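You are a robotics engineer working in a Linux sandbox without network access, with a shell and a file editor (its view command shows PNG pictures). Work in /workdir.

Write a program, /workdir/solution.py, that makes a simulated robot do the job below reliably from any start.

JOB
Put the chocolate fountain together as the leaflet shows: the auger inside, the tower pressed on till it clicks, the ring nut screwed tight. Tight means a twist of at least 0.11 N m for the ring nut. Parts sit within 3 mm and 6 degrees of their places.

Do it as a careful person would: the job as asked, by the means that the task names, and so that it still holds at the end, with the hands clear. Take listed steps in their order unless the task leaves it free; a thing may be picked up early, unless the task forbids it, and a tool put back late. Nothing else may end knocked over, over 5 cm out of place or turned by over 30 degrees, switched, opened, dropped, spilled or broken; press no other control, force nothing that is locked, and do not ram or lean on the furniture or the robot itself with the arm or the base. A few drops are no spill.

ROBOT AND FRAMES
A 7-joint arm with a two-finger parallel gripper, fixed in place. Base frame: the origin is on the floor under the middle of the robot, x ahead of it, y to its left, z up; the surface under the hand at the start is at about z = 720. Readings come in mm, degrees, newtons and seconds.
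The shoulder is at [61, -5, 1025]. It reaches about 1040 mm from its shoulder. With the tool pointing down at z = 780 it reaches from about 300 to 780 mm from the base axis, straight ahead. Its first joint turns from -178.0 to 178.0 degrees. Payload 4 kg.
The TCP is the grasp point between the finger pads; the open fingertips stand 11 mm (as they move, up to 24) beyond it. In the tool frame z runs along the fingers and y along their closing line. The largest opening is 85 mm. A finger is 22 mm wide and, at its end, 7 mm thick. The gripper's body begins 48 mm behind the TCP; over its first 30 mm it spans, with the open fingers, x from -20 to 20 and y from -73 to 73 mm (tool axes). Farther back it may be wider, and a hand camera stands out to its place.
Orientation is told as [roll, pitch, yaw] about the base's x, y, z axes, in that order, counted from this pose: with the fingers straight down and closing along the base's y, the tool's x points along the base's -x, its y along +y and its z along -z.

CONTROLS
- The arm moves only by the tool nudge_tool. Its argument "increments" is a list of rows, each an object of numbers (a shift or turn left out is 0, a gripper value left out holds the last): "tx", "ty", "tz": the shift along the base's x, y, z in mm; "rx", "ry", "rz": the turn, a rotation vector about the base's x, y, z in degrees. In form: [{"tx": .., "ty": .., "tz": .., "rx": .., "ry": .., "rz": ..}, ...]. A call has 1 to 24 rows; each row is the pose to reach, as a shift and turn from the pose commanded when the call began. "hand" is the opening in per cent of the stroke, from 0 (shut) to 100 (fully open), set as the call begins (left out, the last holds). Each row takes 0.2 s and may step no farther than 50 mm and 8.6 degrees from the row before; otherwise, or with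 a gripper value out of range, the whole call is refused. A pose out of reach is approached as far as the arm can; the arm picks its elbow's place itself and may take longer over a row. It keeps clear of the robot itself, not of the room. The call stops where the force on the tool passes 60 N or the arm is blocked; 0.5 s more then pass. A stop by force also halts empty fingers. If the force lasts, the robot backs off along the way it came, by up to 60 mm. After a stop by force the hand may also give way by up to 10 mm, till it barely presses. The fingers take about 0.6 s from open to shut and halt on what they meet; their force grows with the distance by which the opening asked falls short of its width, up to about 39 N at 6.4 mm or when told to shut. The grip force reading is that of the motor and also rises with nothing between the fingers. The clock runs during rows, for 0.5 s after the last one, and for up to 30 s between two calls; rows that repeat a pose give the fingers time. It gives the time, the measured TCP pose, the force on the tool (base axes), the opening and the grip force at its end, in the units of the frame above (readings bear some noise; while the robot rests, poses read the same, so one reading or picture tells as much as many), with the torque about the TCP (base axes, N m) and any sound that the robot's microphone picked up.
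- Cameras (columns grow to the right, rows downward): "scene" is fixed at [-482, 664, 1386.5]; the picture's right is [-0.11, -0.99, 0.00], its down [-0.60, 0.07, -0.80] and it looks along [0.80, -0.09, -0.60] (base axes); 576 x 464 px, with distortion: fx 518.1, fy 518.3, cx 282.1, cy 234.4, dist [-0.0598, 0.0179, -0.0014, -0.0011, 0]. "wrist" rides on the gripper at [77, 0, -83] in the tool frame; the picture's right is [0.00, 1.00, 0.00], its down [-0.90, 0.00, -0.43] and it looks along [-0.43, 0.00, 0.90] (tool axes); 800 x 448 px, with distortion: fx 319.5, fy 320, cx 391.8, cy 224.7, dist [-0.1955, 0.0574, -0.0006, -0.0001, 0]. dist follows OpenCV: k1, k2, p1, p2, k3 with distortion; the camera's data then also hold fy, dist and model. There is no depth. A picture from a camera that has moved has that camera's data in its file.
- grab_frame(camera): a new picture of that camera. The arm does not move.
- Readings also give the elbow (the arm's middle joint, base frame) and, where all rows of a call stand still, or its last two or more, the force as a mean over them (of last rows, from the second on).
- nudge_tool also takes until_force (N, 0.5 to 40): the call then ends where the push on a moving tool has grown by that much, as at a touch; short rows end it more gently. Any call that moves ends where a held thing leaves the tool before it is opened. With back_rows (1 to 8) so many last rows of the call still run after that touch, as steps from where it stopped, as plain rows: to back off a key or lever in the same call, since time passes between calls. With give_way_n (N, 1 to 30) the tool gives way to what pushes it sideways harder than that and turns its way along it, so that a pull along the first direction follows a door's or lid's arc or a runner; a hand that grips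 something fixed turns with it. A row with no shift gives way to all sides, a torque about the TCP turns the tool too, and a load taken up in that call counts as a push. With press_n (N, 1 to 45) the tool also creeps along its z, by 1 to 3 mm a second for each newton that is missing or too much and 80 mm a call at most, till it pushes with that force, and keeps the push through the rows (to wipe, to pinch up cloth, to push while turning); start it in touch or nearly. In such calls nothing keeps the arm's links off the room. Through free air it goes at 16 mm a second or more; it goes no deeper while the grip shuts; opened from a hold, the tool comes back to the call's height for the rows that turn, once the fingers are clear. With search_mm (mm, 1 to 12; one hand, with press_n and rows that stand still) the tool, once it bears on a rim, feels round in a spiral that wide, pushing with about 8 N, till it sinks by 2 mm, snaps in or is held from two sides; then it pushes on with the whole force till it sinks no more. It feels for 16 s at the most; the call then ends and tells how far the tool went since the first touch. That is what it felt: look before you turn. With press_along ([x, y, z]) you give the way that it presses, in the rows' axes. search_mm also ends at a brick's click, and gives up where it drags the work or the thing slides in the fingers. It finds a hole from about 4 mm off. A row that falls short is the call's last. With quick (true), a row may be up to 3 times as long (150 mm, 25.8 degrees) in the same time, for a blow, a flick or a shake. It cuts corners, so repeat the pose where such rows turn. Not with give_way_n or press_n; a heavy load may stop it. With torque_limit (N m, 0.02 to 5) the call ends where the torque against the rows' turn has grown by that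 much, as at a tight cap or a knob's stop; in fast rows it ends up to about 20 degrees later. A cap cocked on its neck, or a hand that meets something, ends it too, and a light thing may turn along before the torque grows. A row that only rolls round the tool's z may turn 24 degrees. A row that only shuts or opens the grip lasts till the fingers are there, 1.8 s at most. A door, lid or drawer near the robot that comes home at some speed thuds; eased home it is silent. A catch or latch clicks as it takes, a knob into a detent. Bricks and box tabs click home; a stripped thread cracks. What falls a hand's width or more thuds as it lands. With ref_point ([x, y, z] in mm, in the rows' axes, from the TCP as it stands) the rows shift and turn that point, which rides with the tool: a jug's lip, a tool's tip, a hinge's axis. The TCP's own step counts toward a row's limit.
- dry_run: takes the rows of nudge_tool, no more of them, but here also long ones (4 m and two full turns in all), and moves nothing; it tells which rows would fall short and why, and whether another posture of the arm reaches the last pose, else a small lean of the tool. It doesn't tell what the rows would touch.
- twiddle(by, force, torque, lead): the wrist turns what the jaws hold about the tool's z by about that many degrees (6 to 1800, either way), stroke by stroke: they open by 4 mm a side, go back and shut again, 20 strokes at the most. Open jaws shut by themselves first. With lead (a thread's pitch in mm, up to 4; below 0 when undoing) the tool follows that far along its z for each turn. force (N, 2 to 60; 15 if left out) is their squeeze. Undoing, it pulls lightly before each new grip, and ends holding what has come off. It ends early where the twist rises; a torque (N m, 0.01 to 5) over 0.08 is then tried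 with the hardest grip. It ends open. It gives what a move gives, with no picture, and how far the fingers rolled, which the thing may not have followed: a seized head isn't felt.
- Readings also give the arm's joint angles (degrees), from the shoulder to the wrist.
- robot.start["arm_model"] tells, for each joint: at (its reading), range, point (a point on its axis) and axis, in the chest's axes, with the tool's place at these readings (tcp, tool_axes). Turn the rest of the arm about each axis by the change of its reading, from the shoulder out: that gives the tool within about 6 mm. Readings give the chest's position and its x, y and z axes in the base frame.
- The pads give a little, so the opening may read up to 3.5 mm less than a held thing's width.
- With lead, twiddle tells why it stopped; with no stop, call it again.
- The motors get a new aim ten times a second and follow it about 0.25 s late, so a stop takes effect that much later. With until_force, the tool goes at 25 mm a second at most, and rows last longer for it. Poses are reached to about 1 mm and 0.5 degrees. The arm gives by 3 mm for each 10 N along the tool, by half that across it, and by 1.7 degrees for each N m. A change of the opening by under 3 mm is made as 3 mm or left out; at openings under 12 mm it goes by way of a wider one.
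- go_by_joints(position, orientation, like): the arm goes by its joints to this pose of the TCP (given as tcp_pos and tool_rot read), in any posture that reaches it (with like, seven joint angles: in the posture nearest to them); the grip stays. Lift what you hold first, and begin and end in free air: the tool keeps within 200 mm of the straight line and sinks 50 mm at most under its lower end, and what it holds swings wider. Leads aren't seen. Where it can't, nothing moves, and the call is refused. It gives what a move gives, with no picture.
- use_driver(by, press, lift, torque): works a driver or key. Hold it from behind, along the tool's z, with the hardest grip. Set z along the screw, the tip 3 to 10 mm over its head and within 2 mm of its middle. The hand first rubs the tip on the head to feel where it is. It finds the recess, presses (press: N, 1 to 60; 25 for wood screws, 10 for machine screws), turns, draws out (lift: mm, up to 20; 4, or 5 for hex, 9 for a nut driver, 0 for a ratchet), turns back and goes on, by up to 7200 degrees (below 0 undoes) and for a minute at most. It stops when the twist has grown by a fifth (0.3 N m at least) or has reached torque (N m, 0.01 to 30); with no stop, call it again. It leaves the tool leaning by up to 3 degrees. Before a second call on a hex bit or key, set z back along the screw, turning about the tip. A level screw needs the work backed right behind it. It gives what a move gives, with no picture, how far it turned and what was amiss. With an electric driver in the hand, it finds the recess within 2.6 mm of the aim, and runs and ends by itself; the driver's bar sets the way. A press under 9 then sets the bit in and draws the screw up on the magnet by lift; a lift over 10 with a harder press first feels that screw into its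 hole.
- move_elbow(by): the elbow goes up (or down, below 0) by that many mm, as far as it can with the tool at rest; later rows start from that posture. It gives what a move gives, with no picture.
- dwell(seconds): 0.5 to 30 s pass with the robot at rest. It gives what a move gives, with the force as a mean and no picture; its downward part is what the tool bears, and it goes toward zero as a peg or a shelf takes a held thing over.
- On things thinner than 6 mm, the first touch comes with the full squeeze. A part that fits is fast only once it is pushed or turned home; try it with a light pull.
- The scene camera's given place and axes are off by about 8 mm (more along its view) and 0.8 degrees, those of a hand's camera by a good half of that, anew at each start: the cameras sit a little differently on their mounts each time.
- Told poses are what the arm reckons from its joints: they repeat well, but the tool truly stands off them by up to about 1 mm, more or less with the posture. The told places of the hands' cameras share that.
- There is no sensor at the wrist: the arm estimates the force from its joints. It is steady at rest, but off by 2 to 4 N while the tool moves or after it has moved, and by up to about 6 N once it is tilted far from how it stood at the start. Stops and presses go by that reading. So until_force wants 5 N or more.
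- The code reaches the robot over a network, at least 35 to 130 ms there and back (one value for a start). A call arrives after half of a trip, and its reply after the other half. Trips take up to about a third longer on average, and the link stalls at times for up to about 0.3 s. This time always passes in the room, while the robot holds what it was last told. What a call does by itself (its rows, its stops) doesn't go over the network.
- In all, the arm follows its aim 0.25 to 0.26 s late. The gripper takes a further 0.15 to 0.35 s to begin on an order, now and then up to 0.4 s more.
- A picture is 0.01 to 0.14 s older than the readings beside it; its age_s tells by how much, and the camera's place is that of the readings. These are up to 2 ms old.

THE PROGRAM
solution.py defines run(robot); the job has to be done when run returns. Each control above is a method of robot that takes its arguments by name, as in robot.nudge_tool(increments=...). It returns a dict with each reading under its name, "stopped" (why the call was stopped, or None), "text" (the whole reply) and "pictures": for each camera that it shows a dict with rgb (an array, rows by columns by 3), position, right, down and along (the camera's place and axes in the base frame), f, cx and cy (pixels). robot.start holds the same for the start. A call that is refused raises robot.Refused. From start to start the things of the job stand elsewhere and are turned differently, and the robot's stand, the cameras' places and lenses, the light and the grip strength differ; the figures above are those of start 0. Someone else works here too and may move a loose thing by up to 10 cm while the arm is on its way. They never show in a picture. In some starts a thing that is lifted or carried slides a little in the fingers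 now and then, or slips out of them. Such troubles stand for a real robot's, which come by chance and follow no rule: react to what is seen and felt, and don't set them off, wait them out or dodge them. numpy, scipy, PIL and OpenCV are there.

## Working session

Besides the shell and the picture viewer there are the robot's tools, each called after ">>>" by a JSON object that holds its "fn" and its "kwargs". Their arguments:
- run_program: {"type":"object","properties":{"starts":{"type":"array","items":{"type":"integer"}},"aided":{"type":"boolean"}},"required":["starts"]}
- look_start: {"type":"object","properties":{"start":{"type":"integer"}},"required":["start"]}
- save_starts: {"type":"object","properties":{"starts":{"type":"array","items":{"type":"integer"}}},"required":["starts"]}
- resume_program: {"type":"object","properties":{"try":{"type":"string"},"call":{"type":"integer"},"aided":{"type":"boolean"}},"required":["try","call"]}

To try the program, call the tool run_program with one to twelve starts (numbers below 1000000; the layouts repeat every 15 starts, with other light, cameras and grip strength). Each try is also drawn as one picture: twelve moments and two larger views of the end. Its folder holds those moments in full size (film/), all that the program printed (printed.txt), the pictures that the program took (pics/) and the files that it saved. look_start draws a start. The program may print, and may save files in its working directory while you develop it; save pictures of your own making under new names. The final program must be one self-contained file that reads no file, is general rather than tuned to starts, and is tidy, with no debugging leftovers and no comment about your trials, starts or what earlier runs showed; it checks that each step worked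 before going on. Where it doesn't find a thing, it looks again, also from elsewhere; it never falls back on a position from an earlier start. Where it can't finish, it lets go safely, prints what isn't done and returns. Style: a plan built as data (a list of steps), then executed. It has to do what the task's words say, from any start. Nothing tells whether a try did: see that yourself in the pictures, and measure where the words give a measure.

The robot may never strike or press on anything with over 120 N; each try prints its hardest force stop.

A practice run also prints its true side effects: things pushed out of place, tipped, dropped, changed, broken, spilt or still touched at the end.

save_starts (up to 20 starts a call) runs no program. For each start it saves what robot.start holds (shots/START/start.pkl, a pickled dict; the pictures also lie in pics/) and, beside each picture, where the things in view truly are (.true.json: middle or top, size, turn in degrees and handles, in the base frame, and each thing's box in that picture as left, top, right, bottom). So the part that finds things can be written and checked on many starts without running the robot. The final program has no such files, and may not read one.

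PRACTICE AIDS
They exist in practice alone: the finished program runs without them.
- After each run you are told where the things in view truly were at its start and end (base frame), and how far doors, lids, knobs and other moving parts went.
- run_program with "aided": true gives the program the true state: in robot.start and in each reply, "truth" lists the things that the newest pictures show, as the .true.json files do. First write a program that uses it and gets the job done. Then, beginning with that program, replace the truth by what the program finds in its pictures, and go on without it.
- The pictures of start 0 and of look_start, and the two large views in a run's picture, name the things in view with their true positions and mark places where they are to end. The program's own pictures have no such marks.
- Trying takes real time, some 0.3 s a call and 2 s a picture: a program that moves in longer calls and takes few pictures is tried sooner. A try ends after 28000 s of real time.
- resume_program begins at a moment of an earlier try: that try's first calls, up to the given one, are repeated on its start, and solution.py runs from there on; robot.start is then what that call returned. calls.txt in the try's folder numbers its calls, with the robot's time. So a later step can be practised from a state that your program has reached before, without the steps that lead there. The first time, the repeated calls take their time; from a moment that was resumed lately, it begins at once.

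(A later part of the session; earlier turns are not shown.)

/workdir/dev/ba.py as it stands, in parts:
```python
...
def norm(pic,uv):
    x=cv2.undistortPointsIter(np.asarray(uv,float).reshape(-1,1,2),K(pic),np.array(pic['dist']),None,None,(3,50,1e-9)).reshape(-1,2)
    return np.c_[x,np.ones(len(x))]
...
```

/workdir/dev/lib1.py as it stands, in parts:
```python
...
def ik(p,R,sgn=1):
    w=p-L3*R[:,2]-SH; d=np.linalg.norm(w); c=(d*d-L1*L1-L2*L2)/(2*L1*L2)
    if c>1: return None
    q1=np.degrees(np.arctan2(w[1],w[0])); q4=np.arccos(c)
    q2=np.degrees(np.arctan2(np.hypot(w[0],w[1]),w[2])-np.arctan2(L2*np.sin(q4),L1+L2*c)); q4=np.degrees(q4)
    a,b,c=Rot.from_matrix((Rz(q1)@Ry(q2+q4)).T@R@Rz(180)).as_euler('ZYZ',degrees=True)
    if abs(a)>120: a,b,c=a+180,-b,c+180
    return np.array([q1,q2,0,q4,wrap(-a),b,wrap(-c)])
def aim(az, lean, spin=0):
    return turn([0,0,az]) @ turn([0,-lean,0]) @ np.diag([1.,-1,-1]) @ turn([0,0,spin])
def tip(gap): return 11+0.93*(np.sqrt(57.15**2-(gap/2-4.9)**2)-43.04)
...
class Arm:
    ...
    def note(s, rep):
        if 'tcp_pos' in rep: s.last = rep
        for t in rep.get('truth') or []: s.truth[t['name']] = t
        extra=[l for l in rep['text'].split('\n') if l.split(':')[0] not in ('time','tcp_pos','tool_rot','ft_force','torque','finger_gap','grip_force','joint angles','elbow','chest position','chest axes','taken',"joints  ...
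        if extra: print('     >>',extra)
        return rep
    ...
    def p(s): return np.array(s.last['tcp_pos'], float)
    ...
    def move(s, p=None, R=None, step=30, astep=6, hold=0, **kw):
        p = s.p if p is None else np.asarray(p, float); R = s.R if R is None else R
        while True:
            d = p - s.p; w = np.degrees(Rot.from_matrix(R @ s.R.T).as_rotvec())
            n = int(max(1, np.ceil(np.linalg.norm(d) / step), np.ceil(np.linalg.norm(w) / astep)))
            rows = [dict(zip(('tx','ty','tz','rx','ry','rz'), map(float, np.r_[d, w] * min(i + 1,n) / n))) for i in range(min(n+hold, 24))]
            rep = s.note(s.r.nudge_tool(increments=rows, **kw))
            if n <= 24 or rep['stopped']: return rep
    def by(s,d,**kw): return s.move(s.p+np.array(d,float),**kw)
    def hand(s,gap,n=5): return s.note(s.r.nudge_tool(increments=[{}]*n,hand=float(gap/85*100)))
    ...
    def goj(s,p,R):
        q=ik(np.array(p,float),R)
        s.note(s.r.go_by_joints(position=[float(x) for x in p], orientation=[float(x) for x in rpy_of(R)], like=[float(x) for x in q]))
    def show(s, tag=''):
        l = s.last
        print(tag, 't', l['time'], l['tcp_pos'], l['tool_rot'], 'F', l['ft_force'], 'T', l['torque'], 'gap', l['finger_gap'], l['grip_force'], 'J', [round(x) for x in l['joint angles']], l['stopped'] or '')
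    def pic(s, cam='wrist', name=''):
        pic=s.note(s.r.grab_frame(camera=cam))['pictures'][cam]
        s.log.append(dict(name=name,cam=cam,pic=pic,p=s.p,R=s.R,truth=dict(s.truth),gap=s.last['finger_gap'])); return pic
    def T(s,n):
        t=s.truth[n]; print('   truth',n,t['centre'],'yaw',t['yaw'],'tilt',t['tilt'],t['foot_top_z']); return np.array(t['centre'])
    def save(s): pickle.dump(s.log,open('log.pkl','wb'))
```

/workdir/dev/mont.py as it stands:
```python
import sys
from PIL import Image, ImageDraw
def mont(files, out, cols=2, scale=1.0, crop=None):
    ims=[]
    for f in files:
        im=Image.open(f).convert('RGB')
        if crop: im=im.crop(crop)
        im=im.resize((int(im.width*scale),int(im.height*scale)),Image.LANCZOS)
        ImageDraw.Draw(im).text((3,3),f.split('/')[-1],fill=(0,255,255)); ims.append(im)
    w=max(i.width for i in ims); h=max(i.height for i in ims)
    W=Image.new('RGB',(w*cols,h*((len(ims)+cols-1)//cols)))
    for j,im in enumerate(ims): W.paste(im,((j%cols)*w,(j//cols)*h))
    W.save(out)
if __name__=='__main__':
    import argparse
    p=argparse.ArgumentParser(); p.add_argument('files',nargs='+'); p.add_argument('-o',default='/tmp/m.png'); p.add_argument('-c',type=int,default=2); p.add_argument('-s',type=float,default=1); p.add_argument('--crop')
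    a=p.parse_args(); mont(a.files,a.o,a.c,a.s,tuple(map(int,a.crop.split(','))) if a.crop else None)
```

```bash
cd /workdir; cat $(ls -d runs/* | tail -1)/printed.txt
```

```text
   truth fountain base [625.0, 220.0, 763.0] yaw -90.0 tilt 0 [726.0, 800.0]
goj t 6.8 [585.0, 119.7, 950.3] [0.1, -0.1, -179.8] F [0.0, -0.4, -2.0] T [0.12, -0.04, -0.14] gap 85.1 0.1 J [13, 35, 1, 75, 0, 70, -12] 
     >> ['mean force: [0.11, -0.43, -2.01]']
dwell t 7.9 [584.9, 119.6, 950.2] [0.1, -0.1, -179.8] F [0.1, -0.5, -2.0] T [0.13, -0.04, -0.15] gap 85.1 0.1 J [13, 35, 1, 75, 0, 70, -12] 
     >> ['mean force: [0.08, -0.42, -2.03]']
dwell t 8.9 [584.9, 119.6, 950.2] [0.1, -0.1, -179.8] F [0.0, -0.5, -2.0] T [0.12, -0.05, -0.14] gap 85.1 0.0 J [13, 35, 1, 75, 0, 70, -12] 
     >> ['mean force: [0.07, -0.4, -2.02]']
dwell t 10.0 [584.9, 119.6, 950.2] [0.1, -0.1, -179.8] F [0.0, -0.3, -2.0] T [0.09, -0.06, -0.15] gap 85.1 0.0 J [13, 35, 1, 75, 0, 70, -12] 
move t 11.8 [585.5, 120.9, 799.1] [0.1, 0.1, 179.6] F [-0.5, -1.3, -1.1] T [0.29, 0.11, -0.11] gap 85.1 0.1 J [13, 46, 1, 85, -1, 48, -13] 
     >> ['mean force: [-0.75, -1.32, -1.05]']
dwell t 12.8 [585.3, 120.9, 799.8] [0.1, 0.2, 179.7] F [-0.6, -1.3, -0.9] T [0.25, 0.11, -0.09] gap 85.1 0.1 J [13, 46, 1, 86, -1, 48, -13] 
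     >> ['mean force: [-0.73, -1.31, -1.05]']
dwell t 13.9 [585.3, 120.9, 799.7] [0.1, 0.2, 179.7] F [-0.9, -1.2, -1.1] T [0.24, 0.08, -0.1] gap 85.1 0.1 J [13, 46, 1, 86, -1, 48, -13] 
     >> ['mean force: [-0.75, -1.31, -1.06]']
dwell t 14.9 [585.3, 120.9, 799.7] [0.1, 0.2, 179.7] F [-0.6, -1.4, -0.9] T [0.28, 0.11, -0.1] gap 85.1 0.1 J [13, 46, 1, 86, -1, 48, -13] 
     >> ['mean force: [-0.75, -1.3, -1.06]']
[0.3, 0, 0] [0. 0. 0.] [0.1, 0.2, 179.7] [-0.8 -1.3 -1. ]
     >> ['mean force: [-0.76, -1.28, -1.06]']
[0.3, 0, 0] [0. 0. 0.] [0.1, 0.2, 179.7] [-0.7 -1.1 -1.1]
     >> ['mean force: [-1.65, -0.09, -1.29]']
[0.3, 0, 0] [ 1.  -0.8 -0.1] [0.1, 0.2, 179.7] [-1.7  0.1 -1.3]
     >> ['mean force: [-1.4, -0.41, -1.46]']
[0, 0.5, 0] [-0.2  0.9  0. ] [0.1, 0.2, 179.7] [-1.2 -0.4 -1.5]
     >> ['mean force: [-1.39, -0.46, -1.47]']
[0, 0.5, 0] [0.1 0.  0. ] [0.1, 0.2, 179.7] [-1.3 -0.7 -1.5]
     >> ['mean force: [-1.39, -0.45, -1.46]']
[0, -0.5, 0] [-0.1  0.   0. ] [0.1, 0.2, 179.7] [-1.3 -0.3 -1.4]
     >> ['mean force: [-1.39, -0.47, -1.45]']
[0, -0.5, 0] [0.1 0.  0. ] [0.1, 0.2, 179.7] [-1.5 -0.5 -1.6]
     >> ['mean force: [-0.59, -0.01, -1.43]']
[-1, 0, 0] [-1.1  0.   0.2] [0.1, 0.2, 179.7] [-0.6  0.  -1.5]
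     >> ['mean force: [-0.19, 0.17, -1.52]']
[-1, 0, 0] [-0.9 -0.7  0.2] [0.1, 0.2, 179.7] [-0.1  0.1 -1.4]
     >> ['mean force: [-1.04, -0.19, -1.73]']
[0, 0, 1] [0.2 0.6 0.8] [0.1, 0.2, 179.7] [-1.1 -0.3 -1.7]
     >> ['mean force: [-0.55, 0.36, -1.0]']
[0, 0, -1] [-0.2 -0.3 -0.9] [0.1, 0.2, 179.7] [-0.7  0.4 -1. ]
     >> ['mean force: [-0.54, 0.38, -0.96]']
hand t 29.4 [584.3, 120.6, 800.0] [0.1, 0.2, 179.7] F [-0.5, 0.4, -1.0] T [0.0, 0.08, -0.07] gap 85.1 0.0 J [13, 46, 1, 86, -1, 48, -13] 
     >> ['mean force: [-17.18, 11.54, 50.45]', 'stops so far: 1, the hardest at 60 N', 'stopped in row 4: the force on the tool passed its limit at 60 N (the readings are from after the stop); the commanded pose is now the measured one']
pre t 30.9 [588.0, 132.3, 776.9] [-4.0, 2.3, -178.3] F [-4.0, -6.4, 5.2] T [0.01, -0.1, 0.0] gap 83.6 0.1 J [10, 47, -3, 88, -2, 41, -9] stopped in row 4: the force on the tool passed its limit at 60 N (the readings are from after the stop); the commanded pose is now the measured one
     >> ['stops so far: 1, the hardest at 60 N', "stopped in row 4: the force on the tool changed by as much as was asked; the commanded pose now lies on the row's line, as far along as the tool got"]
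touch t 32.3 [587.6, 130.8, 777.4] [-3.9, 2.3, -178.4] F [-3.9, -5.4, 2.4] T [0.33, 0.01, -0.2] gap 84.0 0.0 J [10, 47, -3, 89, -2, 41, -9] stopped in row 4: the force on the tool changed by as much as was asked; the commanded pose now lies on the row's line, as far along as the tool got
     >> ['mean force: [-3.98, -6.18, 3.16]', 'stops so far: 1, the hardest at 60 N']
   tip 51.39999999999998 10.999145402122334 [-4.1 -6.3  3.5]
     >> ['stops so far: 1, the hardest at 60 N']
     >> ['mean force: [-1.35, 0.78, -1.83]', 'stops so far: 1, the hardest at 60 N']
hand t 36.6 [585.7, 124.4, 798.7] [0.1, 0.4, -179.8] F [-1.3, 0.8, -1.8] T [0.01, -0.24, -0.23] gap 60.5 0.1 J [14, 46, 1, 86, 0, 48, -13] 
     >> ['mean force: [-2.69, -3.06, 5.25]', 'stops so far: 1, the hardest at 60 N']
pre t 38.1 [584.5, 117.9, 754.4] [-0.5, -0.1, -179.8] F [-2.5, -2.9, 5.5] T [0.17, -0.06, -0.07] gap 60.5 0.1 J [12, 50, 0, 87, -1, 43, -11] 
     >> ['stops so far: 1, the hardest at 60 N', "stopped in row 4: the force on the tool changed by as much as was asked; the commanded pose now lies on the row's line, as far along as the tool got"]
touch t 39.4 [584.6, 117.4, 754.2] [-0.5, 0.1, -179.9] F [-1.8, -2.4, 3.2] T [-0.05, 0.01, -0.21] gap 60.1 0.2 J [12, 50, 0, 87, -1, 42, -11] stopped in row 4: the force on the tool changed by as much as was asked; the commanded pose now lies on the row's line, as far along as the tool got
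     >> ['mean force: [-1.7, -3.78, 2.91]', 'stops so far: 1, the hardest at 60 N']
   tip 28.299999999999955 18.72187016110366 [-1.6 -4.4  2.7]
     >> ['stops so far: 1, the hardest at 60 N']
     >> ['mean force: [0.51, 0.4, -0.6]', 'stops so far: 1, the hardest at 60 N']
hand t 43.4 [585.1, 122.4, 799.9] [0.2, -0.3, 179.6] F [0.5, 0.4, -0.7] T [-0.09, 0.21, -0.23] gap 40.5 0.0 J [14, 46, 1, 85, -1, 49, -13] 
     >> ['mean force: [0.47, 0.44, -0.06]', 'stops so far: 1, the hardest at 60 N']
pre t 44.8 [586.0, 120.2, 755.5] [0.1, 0.1, -179.9] F [0.1, 0.3, 0.1] T [0.0, 0.07, -0.27] gap 40.5 0.1 J [13, 50, 1, 86, -1, 43, -12] 
     >> ['stops so far: 1, the hardest at 60 N', "stopped in row 5: the force on the tool changed by as much as was asked; the commanded pose now lies on the row's line, as far along as the tool got"]
touch t 46.4 [586.2, 120.3, 754.8] [-0.3, 0.4, -179.8] F [-0.8, -0.2, -1.1] T [0.14, -0.02, -0.05] gap 40.5 0.0 J [13, 50, 0, 87, -1, 42, -12] stopped in row 5: the force on the tool changed by as much as was asked; the commanded pose now lies on the row's line, as far along as the tool got
     >> ['mean force: [-0.43, -0.12, -0.38]', 'stops so far: 1, the hardest at 60 N']
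   tip 28.700000000000045 22.233540350193934 [ 0.   0.  -0.5]
     >> ['stops so far: 1, the hardest at 60 N']
     >> ['mean force: [-1.19, 0.08, -2.79]', 'stops so far: 1, the hardest at 60 N']
hand t 50.4 [585.1, 119.6, 800.1] [0.3, 0.2, -179.8] F [-1.1, 0.0, -2.7] T [0.2, -0.12, -0.2] gap 20.5 0.0 J [13, 46, 1, 86, 0, 48, -12] 
     >> ['mean force: [-0.79, 0.91, -0.25]', 'stops so far: 1, the hardest at 60 N']
pre t 51.8 [584.8, 120.4, 757.7] [-0.1, -0.1, 179.7] F [-1.1, 1.1, 0.2] T [-0.23, -0.08, -0.35] gap 20.5 0.0 J [13, 50, 1, 86, -1, 44, -12] 
     >> ['stops so far: 1, the hardest at 60 N', "stopped in row 9: the force on the tool changed by as much as was asked; the commanded pose now lies on the row's line, as far along as the tool got"]
touch t 54.2 [584.9, 120.4, 750.2] [-0.1, -0.1, 179.7] F [-0.9, 1.2, 1.5] T [-0.34, -0.02, 0.05] gap 20.5 0.4 J [13, 51, 1, 87, -1, 43, -12] stopped in row 9: the force on the tool changed by as much as was asked; the commanded pose now lies on the row's line, as far along as the tool got
     >> ['mean force: [-0.93, 1.13, 1.33]', 'stops so far: 1, the hardest at 60 N']
   tip 24.200000000000045 23.910247060186045 [-1.1  1.1  1.4]
     >> ['stops so far: 1, the hardest at 60 N']
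     >> ['mean force: [-0.1, 0.47, -1.22]', 'stops so far: 1, the hardest at 60 N']
hand t 58.1 [584.6, 119.9, 799.6] [-0.2, 0.2, -179.8] F [-0.3, 0.4, -1.4] T [0.06, -0.12, -0.13] gap 0.0 23.1 J [13, 46, 0, 86, -1, 48, -12] 
     >> ['mean force: [0.16, -0.19, -0.35]', 'stops so far: 1, the hardest at 60 N']
pre t 59.6 [584.9, 119.4, 758.3] [0.4, -0.1, -179.8] F [-0.1, -0.3, -0.2] T [0.02, -0.11, -0.22] gap 0.0 22.4 J [13, 50, 1, 86, 0, 44, -12] 
     >> ['stops so far: 1, the hardest at 60 N', "stopped in row 10: the force on the tool changed by as much as was asked; the commanded pose now lies on the row's line, as far along as the tool got"]
touch t 62.1 [585.5, 119.7, 749.8] [0.4, -0.1, -179.8] F [0.1, 0.5, 0.0] T [-0.06, -0.03, -0.26] gap 0.0 22.4 J [13, 51, 1, 86, 0, 43, -12] stopped in row 10: the force on the tool changed by as much as was asked; the commanded pose now lies on the row's line, as far along as the tool got
     >> ['mean force: [0.13, 0.58, -0.17]', 'stops so far: 1, the hardest at 60 N']
   tip 23.799999999999955 23.926582690663373 [ 0.1  0.6 -0.4]
     >> ['stops so far: 1, the hardest at 60 N']
     >> ['stops so far: 1, the hardest at 60 N']
   truth fountain bowl [625.0, 425.0, 745.0] yaw -90.0 tilt 0 [726.0, 764.0]
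     >> ['stops so far: 1, the hardest at 60 N']
     >> ['stops so far: 1, the hardest at 60 N']
     >> ['mean force: [-2.72, 1.01, 0.08]', 'stops so far: 1, the hardest at 60 N']
at bowl t 78.1 [537.2, 429.7, 765.7] [-24.9, 0.0, 86.5] F [-2.8, 0.6, 0.1] T [-0.03, -0.47, -0.22] gap 29.9 0.0 J [61, 55, 17, 82, 13, 30, -156] 
     >> ['mean force: [-2.7, 0.23, -0.11]', 'stops so far: 1, the hardest at 60 N']
closed t 80.1 [537.5, 429.3, 765.8] [-25.1, -0.1, 86.4] F [-2.6, 0.3, -0.2] T [-0.05, -0.64, -0.35] gap 6.8 31.6 J [61, 55, 18, 83, 13, 30, -156] 
     >> ['mean force: [-2.63, 0.13, -0.15]', 'stops so far: 1, the hardest at 60 N']
dwell t 81.2 [537.5, 429.3, 765.8] [-25.1, -0.1, 86.4] F [-2.7, 0.1, -0.1] T [-0.04, -0.65, -0.33] gap 6.8 30.8 J [61, 55, 18, 83, 13, 30, -156] 
     >> ['mean force: [-1.28, 1.42, -5.19]', 'stops so far: 1, the hardest at 60 N']
lift t 83.2 [537.9, 428.9, 804.8] [-24.9, -0.1, 86.5] F [-1.2, 1.6, -5.5] T [-0.24, -0.2, -0.3] gap 6.8 31.0 J [61, 51, 17, 82, 12, 34, -154] 
     >> ['mean force: [-0.65, 1.45, -5.12]', 'stops so far: 1, the hardest at 60 N']
dwell t 84.7 [537.9, 428.9, 805.3] [-24.9, -0.1, 86.5] F [-0.6, 1.4, -5.1] T [-0.31, -0.19, -0.34] gap 6.8 31.0 J [61, 51, 17, 82, 12, 34, -154] 
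   truth fountain bowl [627.0, 426.0, 783.0] yaw -89.0 tilt 1 [762.0, 805.0]
     >> ['stops so far: 1, the hardest at 60 N']
     >> ['mean force: [-1.55, 1.95, -3.6]', 'stops so far: 1, the hardest at 60 N']
   truth fountain bowl [624.0, 220.0, 833.0] yaw -89.0 tilt 1 [811.0, 855.0]
 t 89.4 [535.2, 223.2, 855.5] [-24.9, -0.1, 86.5] F [-1.6, 1.7, -3.1] T [-0.2, -0.2, -0.35] gap 6.8 30.8 J [46, 32, 17, 111, 16, 19, -141] 
     >> ['mean force: [-0.42, 0.71, -1.94]', 'stops so far: 1, the hardest at 60 N']
   truth fountain bowl [625.0, 220.0, 809.0] yaw -89.0 tilt 1 [787.0, 831.0]
 t 91.2 [536.0, 222.7, 831.2] [-24.9, -0.1, 86.5] F [-0.8, 0.8, -1.8] T [-0.06, 0.01, -0.28] gap 6.8 30.3 J [46, 35, 18, 112, 16, 15, -141] 
     >> ['stops so far: 1, the hardest at 60 N', "stopped in row 13: the force on the tool changed by as much as was asked; the commanded pose now lies on the row's line, as far along as the tool got"]
down t 94.5 [536.6, 223.3, 817.0] [-25.4, -0.3, 86.6] F [-1.6, 0.9, 0.7] T [-0.02, -0.28, -0.47] gap 6.8 31.0 J [47, 37, 20, 113, 16, 12, -142] stopped in row 13: the force on the tool changed by as much as was asked; the commanded pose now lies on the row's line, as far along as the tool got
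   truth fountain bowl [626.0, 221.0, 797.0] yaw -89.0 tilt 0 [778.0, 816.0]
     >> ['mean force: [-2.13, 1.2, 0.18]', 'stops so far: 1, the hardest at 60 N']
     >> ['stops so far: 1, the hardest at 60 N']
   truth fountain bowl [626.0, 221.0, 797.0] yaw -89.0 tilt 0 [778.0, 816.0]
```

```bash
cd /workdir; cat > dev/dump.py <<'EOF'
import pickle,sys,os,glob
from PIL import Image
d=sys.argv[1] if len(sys.argv)>1 else sorted(glob.glob('/workdir/runs/*'))[-1]
L=pickle.load(open(d+'/log.pkl','rb'))
for f in glob.glob('/tmp/v/*'): os.remove(f)
for i,l in enumerate(L): Image.fromarray(l['pic']['rgb']).save(f'/tmp/v/{i:02d}.png')
print([(i,l['name']) for i,l in enumerate(L)])
EOF
python3 dev/dump.py; python3 dev/mont.py /tmp/v/{05,08,11,13}.png -c 2
```

```text
[(0, ''), (1, 'hand'), (2, 'hand'), (3, 'hand'), (4, 'hand'), (5, 'hand'), (6, 'bowl pre'), (7, 'bowl at'), (8, 'bowl held'), (9, ''), (10, 'bowl over'), (11, 'bowl near'), (12, 'bowl down'), (13, 'bowl free')]
```

View /tmp/m.png

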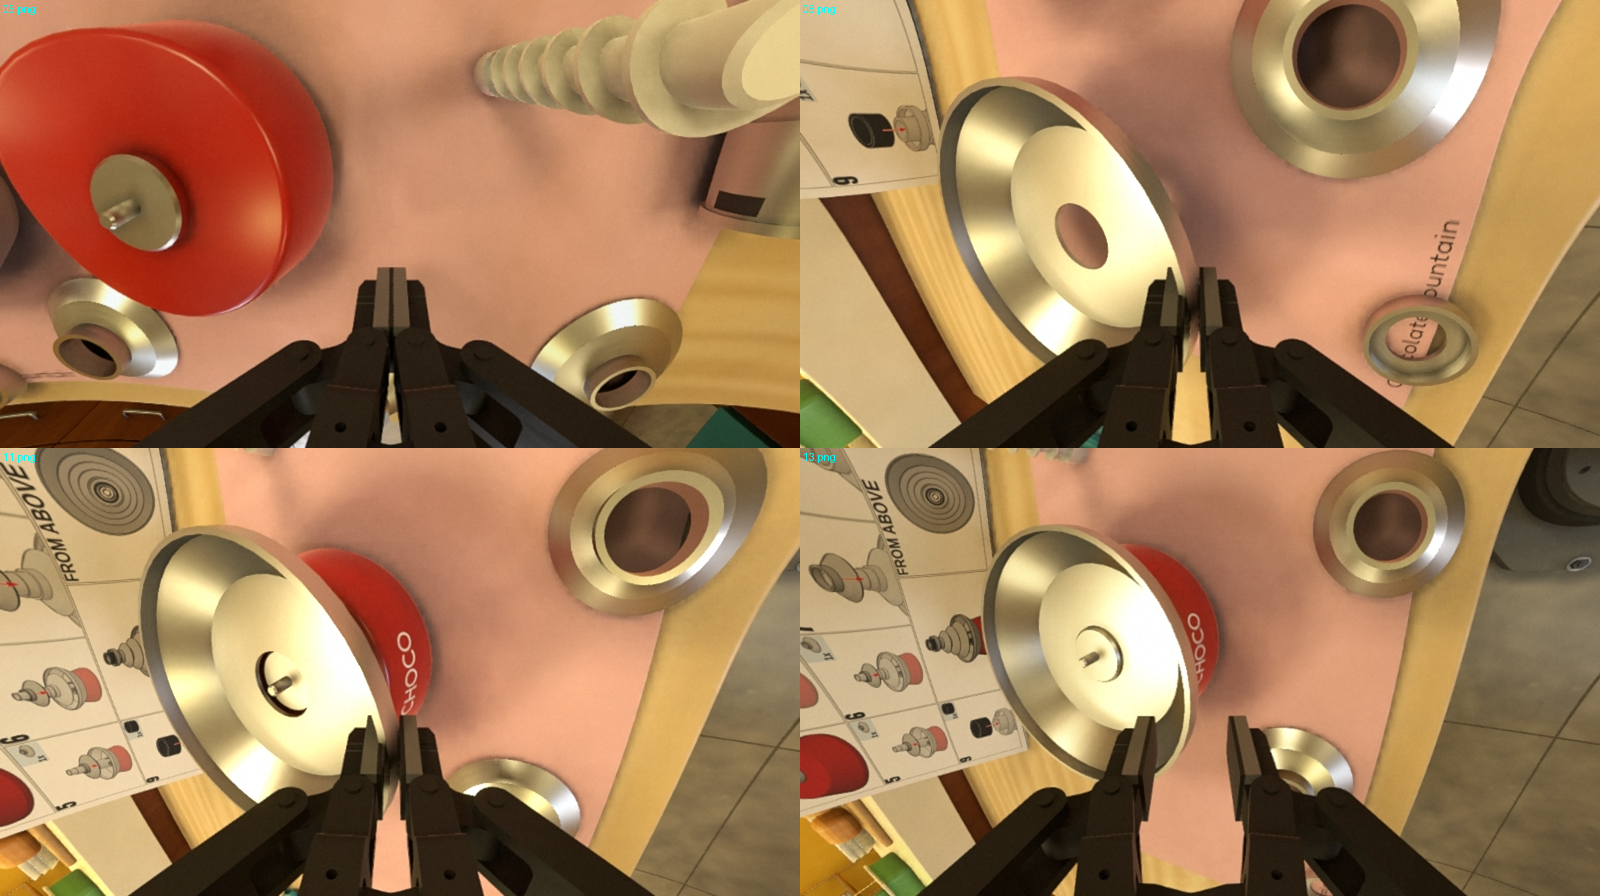

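```bash
cd /workdir; python3 - <<'EOF'
s=open('dev/lib1.py').read()
s=s.replace("'taken',","'taken','mean force','stops so far',").replace("if extra: print('     >>',extra)","extra=[e for e in extra if not e.startswith('stopped in row')]\n        if extra: print('     >>',extra)").replace("l['stopped'] or '')","(l['stopped'] or '')[:60])")
open('dev/lib1.py','w').write(s)
EOF
cat dev/lib1.py > solution.py; cat >> solution.py <<'EOF'
def run(robot):
    a = Arm(robot); a.pic('scene')
    B=np.array([625,220,726.])
    a.by([0,0,120])
    C=a.T('auger'); R=aim(10,0)
    g=np.array([C[0],C[1],848-16+tip(12)])
    a.goj(g+[0,0,80],R); a.hand(40); a.move(g,R,step=10,hold=3,until_force=8); a.show('at'); a.pic(name='auger at')
    a.hand(0); a.show('closed'); a.by([0,0,30],step=3,hold=2); a.show('lift'); a.pic(name='auger held'); a.T('auger')
    a.by([0,0,70]); a.pic(name='auger high'); C=a.T('auger')
    a.by([*(B-C)[:2],0],hold=2); a.pic(); C=a.T('auger')
    a.by([*(B-C)[:2],805+61-C[2]],step=8,hold=3); a.pic(name='auger over'); C=a.T('auger'); a.show()
    a.by([0,0,-28],step=1.5,until_force=6); a.show('down'); a.pic(name='auger down'); a.T('auger')
    a.note(robot.nudge_tool(increments=[{}]*8,press_n=12)); a.show('pressed'); a.pic(); a.T('auger')
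    a.hand(40); a.by([0,0,40]); a.pic(name='auger free'); a.T('auger'); a.T('fountain bowl')
    # tower
    a.by([0,0,60]); C=a.T('fountain tower')
    d=np.array([np.cos(np.radians(2)),np.sin(np.radians(2)),-0.07]); d/=np.linalg.norm(d)
    R=aim(2,0,0); gp=C+d*(40-73)
    g=gp+Z*(tip(46)-10)
    a.goj(g+[0,0,200],R); a.hand(70); a.move(g+Z*80,R,hold=2); a.pic(name='tower pre'); C=a.T('fountain tower'); gp=C+d*(40-73); g=gp+Z*(tip(46)-10)
    a.save()
EOF
```

```text
(no output)
```

>>> {"fn": "resume_program", "kwargs": {"try": "005_start1", "call": 72, "aided": true}}

```text
start 1: the program ran to its end; ended at 141 s after 27 calls; force stops 1, the hardest at 60 N; side effects: none; picture: runs/006_start1/film.png
truly, at the start (base frame, mm): crown middle [440.0, 479.0, 731.0], turned 151.0 degrees; fountain bowl middle [625.0, 425.0, 745.0], turned -90.0 degrees; auger middle [670.0, 70.0, 787.0], turned -90.0 degrees; large tier middle [468.0, -52.0, 739.0], turned -83.0 degrees; medium tier middle [495.0, 340.0, 739.0], turned -90.0 degrees; small tier middle [451.0, 143.0, 739.0], turned -25.0 degrees; fountain tower middle [677.0, -75.0, 748.0], turned 3.0 degrees; ring nut middle [738.0, 179.0, 735.0], turned -97.0 degrees; fountain base middle [625.0, 220.0, 763.0], turned -90.0 degrees; chocolate fountain kit board middle [580.0, 220.0, 730.0], turned -90.0 degrees
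truly, at the end (base frame, mm): crown middle [440.0, 479.0, 731.0], turned 151.0 degrees; fountain bowl middle [626.0, 221.0, 797.0], turned -89.0 degrees; auger middle [625.0, 220.0, 847.0], turned -91.0 degrees; large tier middle [468.0, -52.0, 739.0], turned -83.0 degrees; medium tier middle [495.0, 340.0, 739.0], turned -90.0 degrees; small tier middle [451.0, 143.0, 739.0], turned -25.0 degrees; fountain tower middle [677.0, -77.0, 748.0], turned -53.0 degrees; ring nut middle [739.0, 179.0, 735.0], turned -97.0 degrees; fountain base middle [625.0, 220.0, 763.0], turned -90.0 degrees; chocolate fountain kit board middle [580.0, 220.0, 730.0], turned -90.0 degrees; chocolate fountain leaflet middle [924.0, 194.0, 853.0], turned -99.0 degrees
   truth auger [670.0, 70.0, 787.0] yaw -90.0 tilt 0 [726.0, 848.0]
at t 113.1 [670.1, 69.6, 855.7] [0.0, 0.2, -170.3] F [-0.4, 0.6, 0.5] T [-0.01, 0.14, -0.2] gap 40.0 0.1 J [6, 51, 0, 63, 0, 66, 3] 
closed t 115.3 [670.1, 69.5, 856.0] [0.0, 0.2, -170.3] F [-0.3, 0.4, 0.8] T [-0.01, 0.15, -0.21] gap 20.9 30.7 J [6, 51, 0, 63, 0, 66, 3] 
lift t 118.3 [670.0, 69.6, 886.0] [0.0, 0.3, -170.3] F [-0.4, -0.4, -2.7] T [-0.09, -0.03, -0.26] gap 20.9 30.9 J [6, 49, 0, 61, 0, 70, 3] 
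   truth auger [670.0, 70.0, 817.0] yaw -90.0 tilt 0 [756.0, 878.0]
   truth auger [670.0, 70.0, 887.0] yaw -90.0 tilt 0 [826.0, 948.0]
   truth auger [625.0, 220.0, 886.0] yaw -90.0 tilt 0 [825.0, 948.0]
   truth auger [625.0, 220.0, 867.0] yaw -90.0 tilt 0 [806.0, 928.0]
 t 123.6 [625.0, 219.5, 935.7] [0.0, 0.2, -170.3] F [0.0, 0.2, 0.4] T [0.07, 0.17, -0.04] gap 20.9 31.1 J [21, 45, 0, 58, 0, 76, -12] 
down t 127.9 [625.3, 219.7, 915.9] [0.0, 0.3, -170.3] F [0.6, 1.0, 1.1] T [-0.25, 0.18, -0.11] gap 20.5 31.2 J [21, 46, 0, 60, 0, 73, -12] stopped in row 18: the force on the tool changed by as much 
   truth auger [625.0, 220.0, 847.0] yaw -91.0 tilt 0 [786.0, 908.0]
pressed t 130.2 [626.4, 220.4, 915.9] [0.0, 0.6, -170.3] F [-0.9, -0.3, 11.2] T [0.02, -0.04, -0.21] gap 20.5 30.9 J [21, 46, 0, 61, 0, 73, -12] 
   truth auger [626.0, 220.0, 847.0] yaw -91.0 tilt 1 [786.0, 908.0]
   truth auger [625.0, 220.0, 847.0] yaw -91.0 tilt 0 [786.0, 908.0]
   truth fountain bowl [626.0, 221.0, 797.0] yaw -89.0 tilt 0 [778.0, 816.0]
   truth fountain tower [677.0, -77.0, 748.0] yaw -53.0 tilt 94 [714.0, 782.0]
   truth fountain tower [677.0, -77.0, 748.0] yaw -53.0 tilt 94 [714.0, 782.0]
```

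```bash
cd /workdir; python3 dev/dump.py; python3 dev/mont.py /tmp/v/{01,02,05,08}.png -c 2 -s 2 --crop 200,60,600,448
```

```text
[(0, ''), (1, 'auger at'), (2, 'auger held'), (3, 'auger high'), (4, ''), (5, 'auger over'), (6, 'auger down'), (7, ''), (8, 'auger free'), (9, 'tower pre')]
```

View /tmp/m.png

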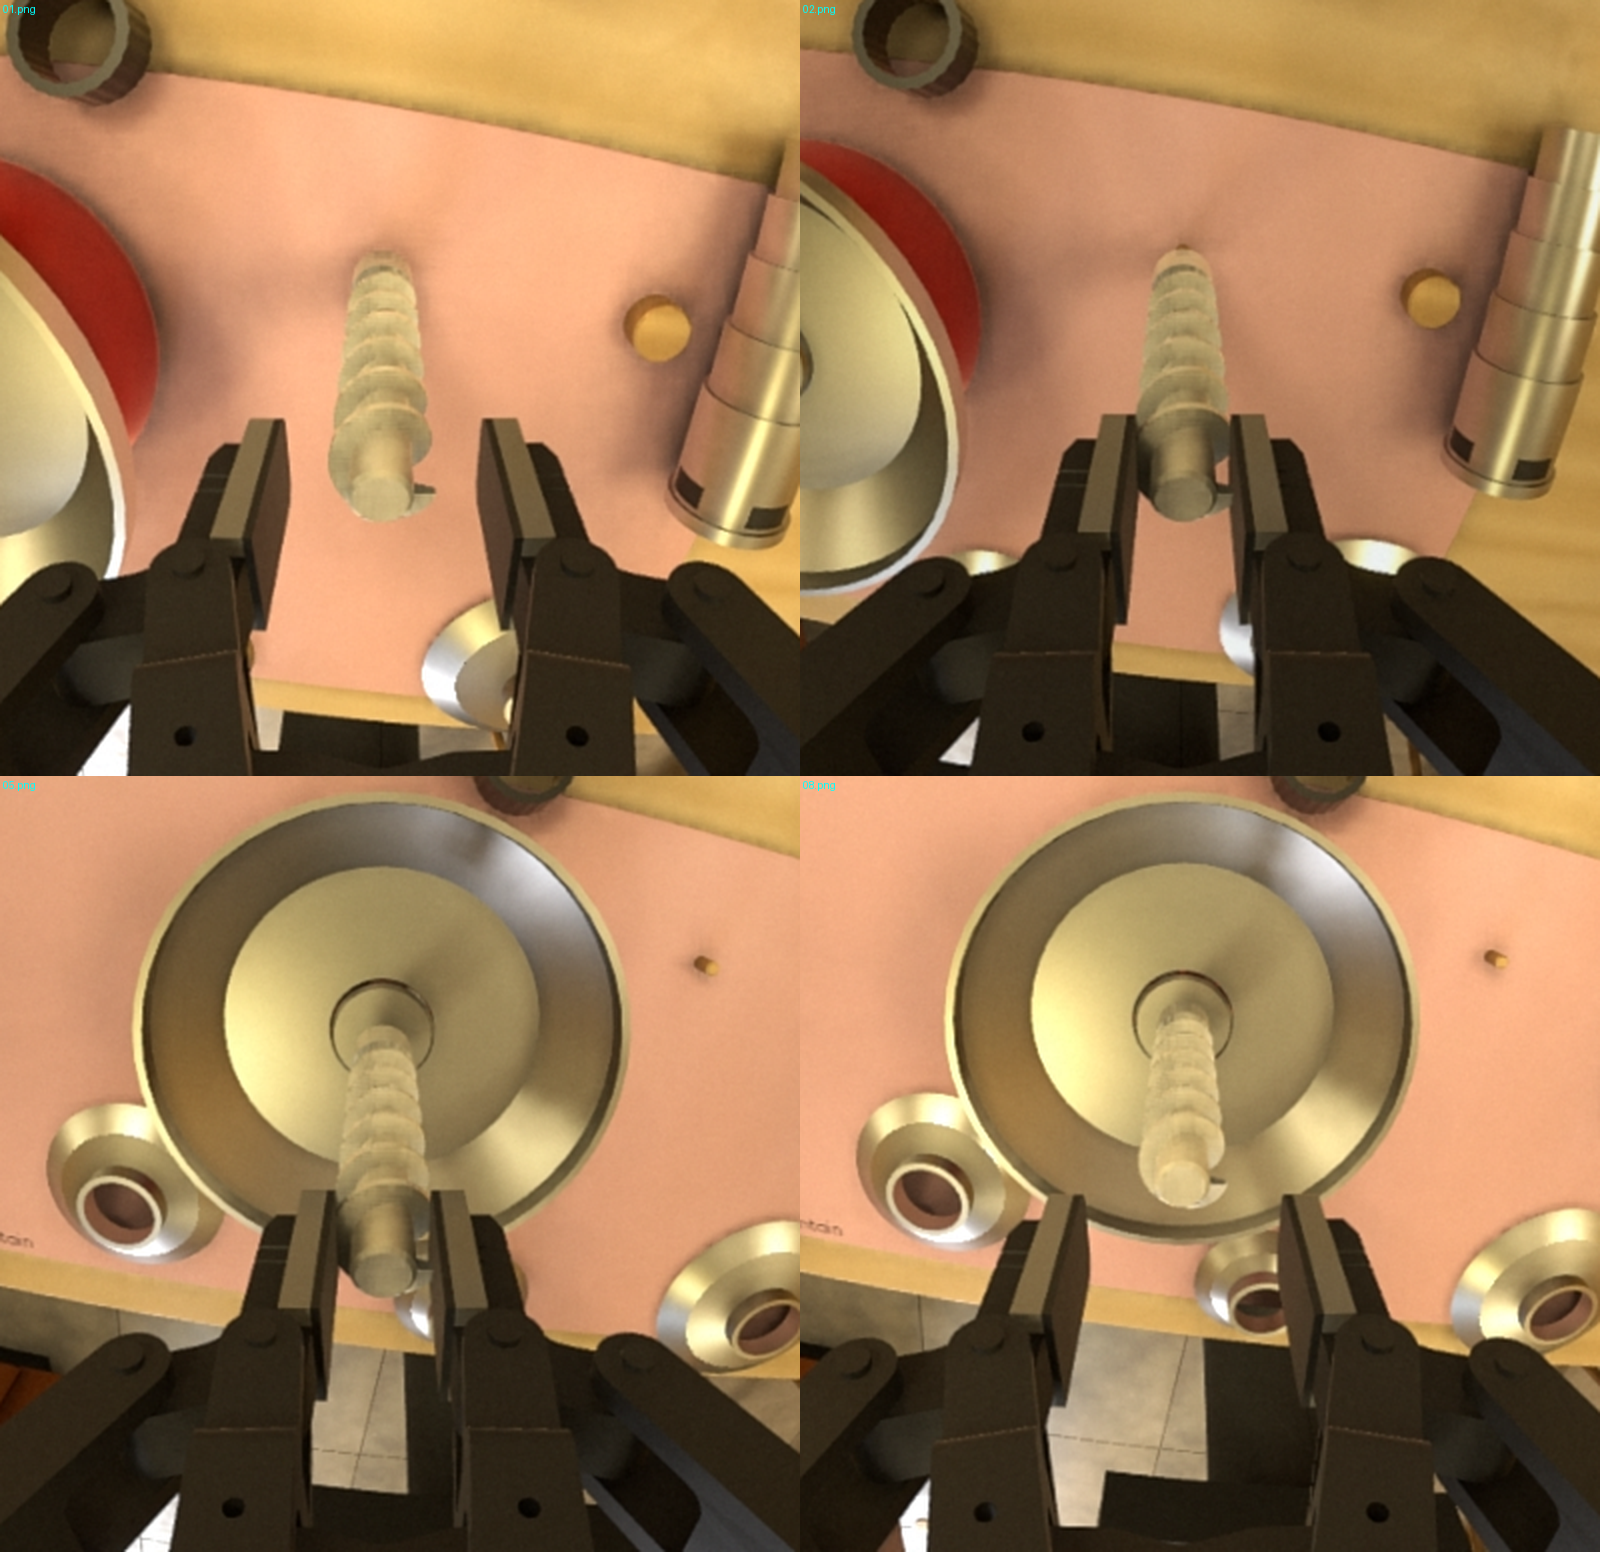

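```bash
cd /workdir; tail -2 runs/006_start1/calls.txt; cat dev/lib1.py > solution.py; cat >> solution.py <<'EOF'
def run(robot):
    a = Arm(robot); a.pic('scene')
    B=np.array([625,220,726.])
    C=a.T('fountain tower')
    d=np.array([np.cos(np.radians(2))*np.cos(np.radians(4)),np.sin(np.radians(2)),-np.sin(np.radians(4))]); d/=np.linalg.norm(d)
    R=aim(2,-22,0); gp=C+d*(66-73)
    off=tip(43)-13
    g=gp-R[:,2]*off
    a.move(g-R[:,2]*70,R,hold=2); a.pic(name='pre'); a.move(g,R,step=8,hold=3,until_force=8); a.show('at'); a.pic(name='at')
    a.hand(0); a.show('closed'); a.pic(name='closed'); a.T('fountain tower')
    dl=a.R.T@d
    a.by([0,0,60],step=10,hold=2); a.show('lift'); a.pic(name='held'); a.T('fountain tower')
    lean=np.degrees(np.arctan2(dl[0],-dl[2])); print(dl,lean)
    R2=aim(50,lean,0); print(R2@dl, ik(B+[0,0,270],R2), ik(B+[0,0,120],R2))
    a.move([600,-50,920]); a.move([600,-20,990],aim(0,20)); a.move([600,30,1000],R2); a.show('upright'); a.pic(name='upright'); a.pic('scene'); C=a.T('fountain tower')
    a.by([*(B-C)[:2],918+73-C[2]],hold=3); a.pic(name='over'); C=a.T('fountain tower'); a.show()
    a.by([*(B-C)[:2],0],hold=3)
    a.by([0,0,-60],step=5,until_force=6,hold=2); a.show('down'); a.pic(name='half'); C=a.T('fountain tower')
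    a.by([*(B-C)[:2],795+73-C[2]],step=5,until_force=6,hold=3); a.show('down'); a.pic(name='near'); C=a.T('fountain tower')
    a.by([0,0,-20],step=1,until_force=6); a.show('touch'); a.pic(name='touch'); a.T('fountain tower')
    for f in (10,15,20,25,30):
        a.note(robot.nudge_tool(increments=[{}]*5,press_n=f,press_along=[0,0,-1])); a.show('pressed'); a.pic(); a.T('fountain tower')
    a.save()
EOF
```

```text
98 140.9 s nudge_tool
99 141.0 s grab_frame
```

>>> {"fn": "resume_program", "kwargs": {"try": "006_start1", "call": 99, "aided": true}}

```text
start 1: the program ran to its end; ended at 186 s after 33 calls; force stops 0; side effects: fountain tower is still touched; picture: runs/007_start1/film.png
truly, at the start (base frame, mm): crown middle [440.0, 479.0, 731.0], turned 151.0 degrees; fountain bowl middle [625.0, 425.0, 745.0], turned -90.0 degrees; auger middle [670.0, 70.0, 787.0], turned -90.0 degrees; large tier middle [468.0, -52.0, 739.0], turned -83.0 degrees; medium tier middle [495.0, 340.0, 739.0], turned -90.0 degrees; small tier middle [451.0, 143.0, 739.0], turned -25.0 degrees; fountain tower middle [677.0, -75.0, 748.0], turned 3.0 degrees; ring nut middle [738.0, 179.0, 735.0], turned -97.0 degrees; fountain base middle [625.0, 220.0, 763.0], turned -90.0 degrees; chocolate fountain kit board middle [580.0, 220.0, 730.0], turned -90.0 degrees
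truly, at the end (base frame, mm): crown middle [440.0, 479.0, 731.0], turned 151.0 degrees; fountain bowl middle [626.0, 220.0, 797.0], turned -89.0 degrees; large tier middle [468.0, -52.0, 739.0], turned -83.0 degrees; medium tier middle [495.0, 340.0, 739.0], turned -90.0 degrees; small tier middle [451.0, 143.0, 739.0], turned -25.0 degrees; fountain tower middle [625.0, 220.0, 854.0], turned -118.0 degrees; ring nut middle [739.0, 179.0, 735.0], turned -97.0 degrees; fountain base middle [625.0, 220.0, 763.0], turned -90.0 degrees; chocolate fountain kit board middle [580.0, 220.0, 730.0], turned -90.0 degrees; chocolate fountain leaflet middle [924.0, 194.0, 853.0], turned -99.0 degrees
  -0.88   34.27    0.    119.55 -118.69   57.35  156.01] [ -0.88  57.     0.   118.86  52.   -69.62  -3.43]
upright t 161.3 [599.6, 29.9, 1000.0] [-0.4, 72.7, -130.6] F [0.5, 4.4, -4.9] T [-0.08, -0.34, -0.98] gap 42.0 30.1 J [-72, 89, -100, 113, 69, 28, 17] 
   truth fountain tower [608.0, 40.0, 1002.0] yaw -120.0 tilt 0 [929.0, 1075.0]
   truth fountain tower [626.0, 220.0, 991.0] yaw -119.0 tilt 0 [918.0, 1064.0]
 t 164.5 [617.1, 209.9, 989.2] [-0.8, 72.4, -130.9] F [-0.1, 1.6, -4.1] T [0.21, -0.43, -0.5] gap 42.0 30.2 J [-47, 89, -99, 120, 128, 34, -45] 
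down t 169.3 [616.2, 210.2, 928.8] [-0.8, 72.4, -130.9] F [0.0, 4.1, -1.8] T [-0.26, -0.1, -0.91] gap 42.0 29.9 J [-47, 98, -95, 121, 136, 35, -44] 
   truth fountain tower [625.0, 220.0, 931.0] yaw -119.0 tilt 0 [858.0, 1004.0]
down t 173.1 [616.5, 210.1, 865.5] [-0.8, 72.4, -130.9] F [0.0, 3.6, -2.2] T [-0.22, -0.12, -0.8] gap 42.0 30.1 J [-48, 107, -90, 120, 144, 33, -41] 
   truth fountain tower [625.0, 220.0, 868.0] yaw -119.0 tilt 0 [795.0, 941.0]
touch t 177.3 [616.2, 209.8, 853.2] [-0.6, 72.5, -130.8] F [-0.5, 3.5, -0.6] T [-0.19, -0.24, -0.75] gap 42.0 30.1 J [-48, 108, -89, 119, 145, 32, -40] stopped in row 18: the force on the tool changed by as much 
   truth fountain tower [625.0, 220.0, 855.0] yaw -119.0 tilt 0 [782.0, 928.0]
pressed t 179.0 [615.7, 209.5, 852.9] [-0.1, 73.0, -130.2] F [-0.2, 3.8, 8.6] T [-0.12, -0.24, -0.83] gap 42.0 30.3 J [-49, 109, -89, 119, 145, 32, -40] 
   truth fountain tower [624.0, 220.0, 855.0] yaw -119.0 tilt 0 [782.0, 929.0]
pressed t 180.6 [615.9, 209.5, 852.6] [0.2, 73.4, -129.8] F [-1.2, 3.4, 14.5] T [-0.05, -0.29, -0.83] gap 42.0 29.9 J [-49, 109, -88, 119, 146, 31, -39] 
   truth fountain tower [624.0, 220.0, 855.0] yaw -119.0 tilt 1 [782.0, 928.0]
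     >> ['heard: snap']
pressed t 182.2 [616.7, 209.5, 851.4] [0.5, 73.7, -129.6] F [0.9, 3.4, 18.9] T [-0.22, -0.1, -0.66] gap 42.0 29.5 J [-49, 110, -88, 119, 146, 31, -39] 
   truth fountain tower [625.0, 220.0, 854.0] yaw -119.0 tilt 0 [781.0, 927.0]
pressed t 183.9 [616.4, 209.9, 849.9] [0.6, 74.1, -129.7] F [-0.8, 2.9, 21.4] T [-0.03, -0.48, -0.91] gap 42.0 29.6 J [-49, 111, -88, 119, 147, 31, -39] 
   truth fountain tower [625.0, 220.0, 854.0] yaw -118.0 tilt 0 [781.0, 927.0]
pressed t 185.5 [616.4, 209.7, 849.7] [0.7, 74.6, -129.4] F [0.0, 3.3, 29.0] T [0.06, -0.44, -0.89] gap 42.0 29.9 J [-49, 111, -88, 119, 147, 30, -39] 
   truth fountain tower [625.0, 220.0, 854.0] yaw -118.0 tilt 0 [781.0, 927.0]
```

```bash
cd /workdir; python3 dev/dump.py; python3 dev/mont.py /tmp/v/{02,04,07,09}.png -c 2
```

```text
[(0, ''), (1, 'pre'), (2, 'at'), (3, 'closed'), (4, 'held'), (5, 'upright'), (6, ''), (7, 'over'), (8, 'half'), (9, 'near'), (10, 'touch'), (11, ''), (12, ''), (13, ''), (14, ''), (15, '')]
```

View /tmp/m.png

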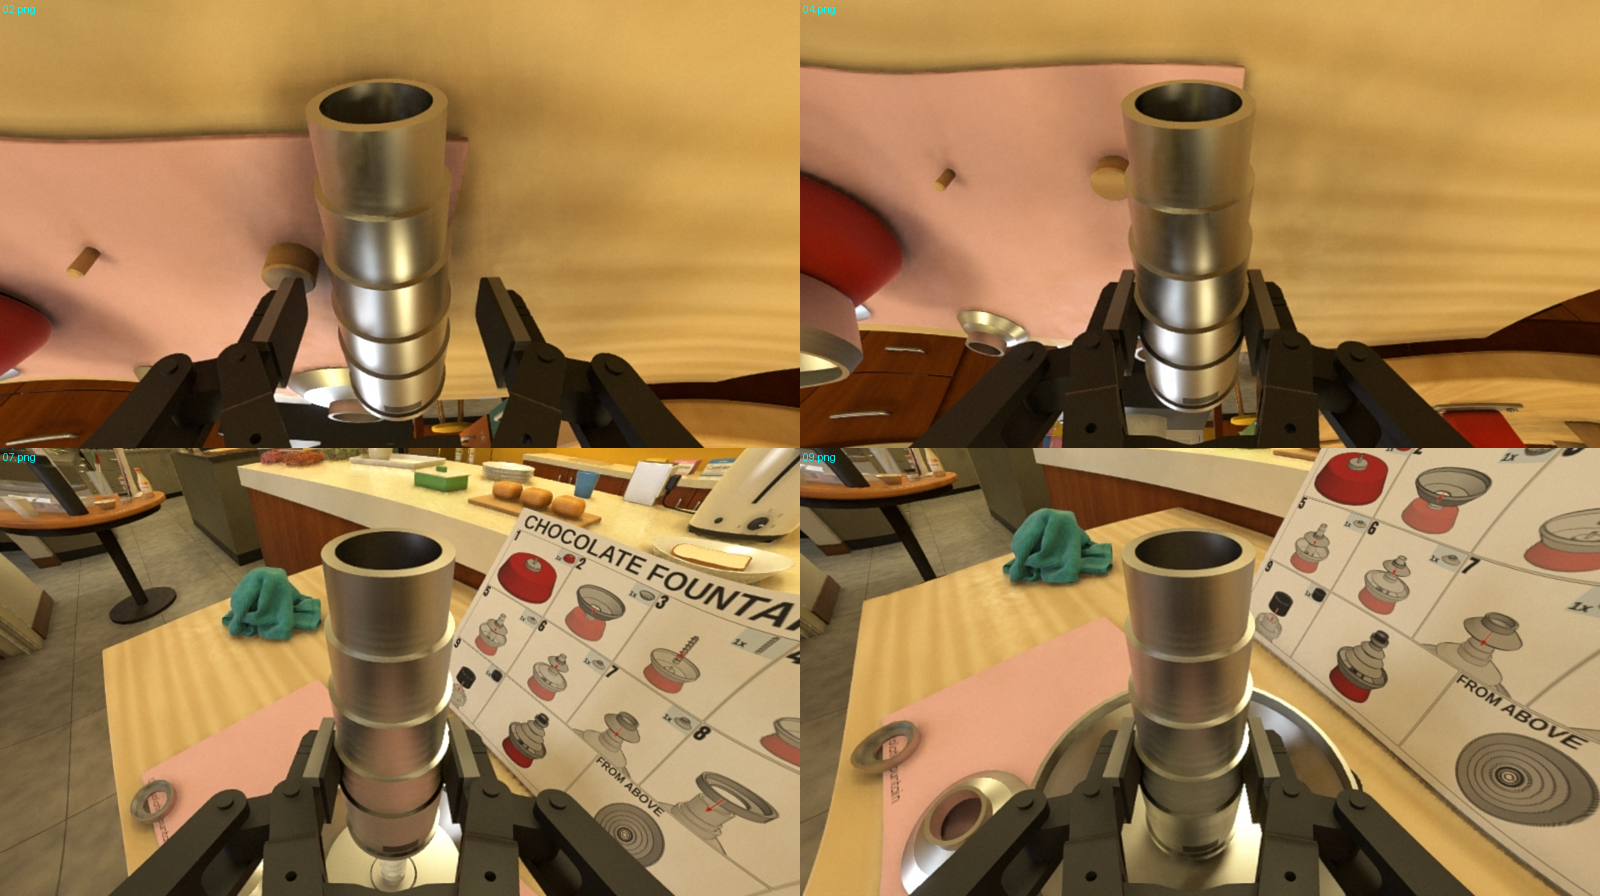

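```bash
cd /workdir; tail -1 runs/007_start1/calls.txt; cat dev/lib1.py > solution.py; cat >> solution.py <<'EOF'
def run(robot):
    a = Arm(robot)
    B=np.array([625,220,726.])
    a.by([0,0,3]); a.hand(70); a.move(a.p-a.R[:,2]*60); a.by([0,0,150]); a.goj([560,120,1030],aim(10,20)); a.pic('scene'); a.pic(name='tower on')
    for n,ro,lean,az,seat in (('large tier',25.5,48,75,52.5),('medium tier',23.5,15,30,79),('small tier',21.5,15,20,105),('crown',28.5,10,30,127)):
        C=a.T(n); R=aim(az,lean); gap=2*ro
        low=726+(1.0 if n=='crown' else 16 if lean>30 else 18.5)
        # lowest pad corner at height low, pad centre line over the axis
        h=R[:,2]*tip(gap)-R[:,0]*11
        cen=np.array([C[0],C[1],726+(8 if n=='crown' else 26)])
        g=cen-R[:,2]*(tip(gap)-9); g[2]=low-h[2]
        print(n,ik(g,R))
        a.goj([g[0],g[1],1000],R); a.hand(gap+16); a.move(g+Z*60,R,hold=2); a.pic(name=n+' pre'); C2=a.T(n); g=g+(C2-C)*[1,1,0]
        a.move(g,R,step=8,hold=3,until_force=8); a.show('at'); a.hand(0); a.show('closed')
        a.by([0,0,60],step=10); a.pic(name=n+' held'); a.T(n)
        a.by([0,0,160]); a.pic(); C=a.T(n); hh=5 if n=='crown' else 13.5
        a.by([*(B-C)[:2],0],hold=2); a.pic(); C=a.T(n)
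        a.by([*(B-C)[:2],932+hh-C[2]],step=10,hold=3); a.pic(name=n+' over'); C=a.T(n); a.show('over')
        a.by([*(B-C)[:2],0],hold=3)
        a.by([0,0,781+seat-16-932],step=4,until_force=6); a.show('down'); 
        if not a.last['stopped']: a.by([0,0,-10],step=2,until_force=6); a.show('down')
        a.pic(name=n+' down'); a.T(n)
        a.hand(gap+16); a.move(a.p-R[:,2]*50); a.by([0,0,1010-a.p[2]]); a.pic(name=n+' free'); a.T(n)
    a.save()
EOF
```

```text
132 185.5 s grab_frame
```

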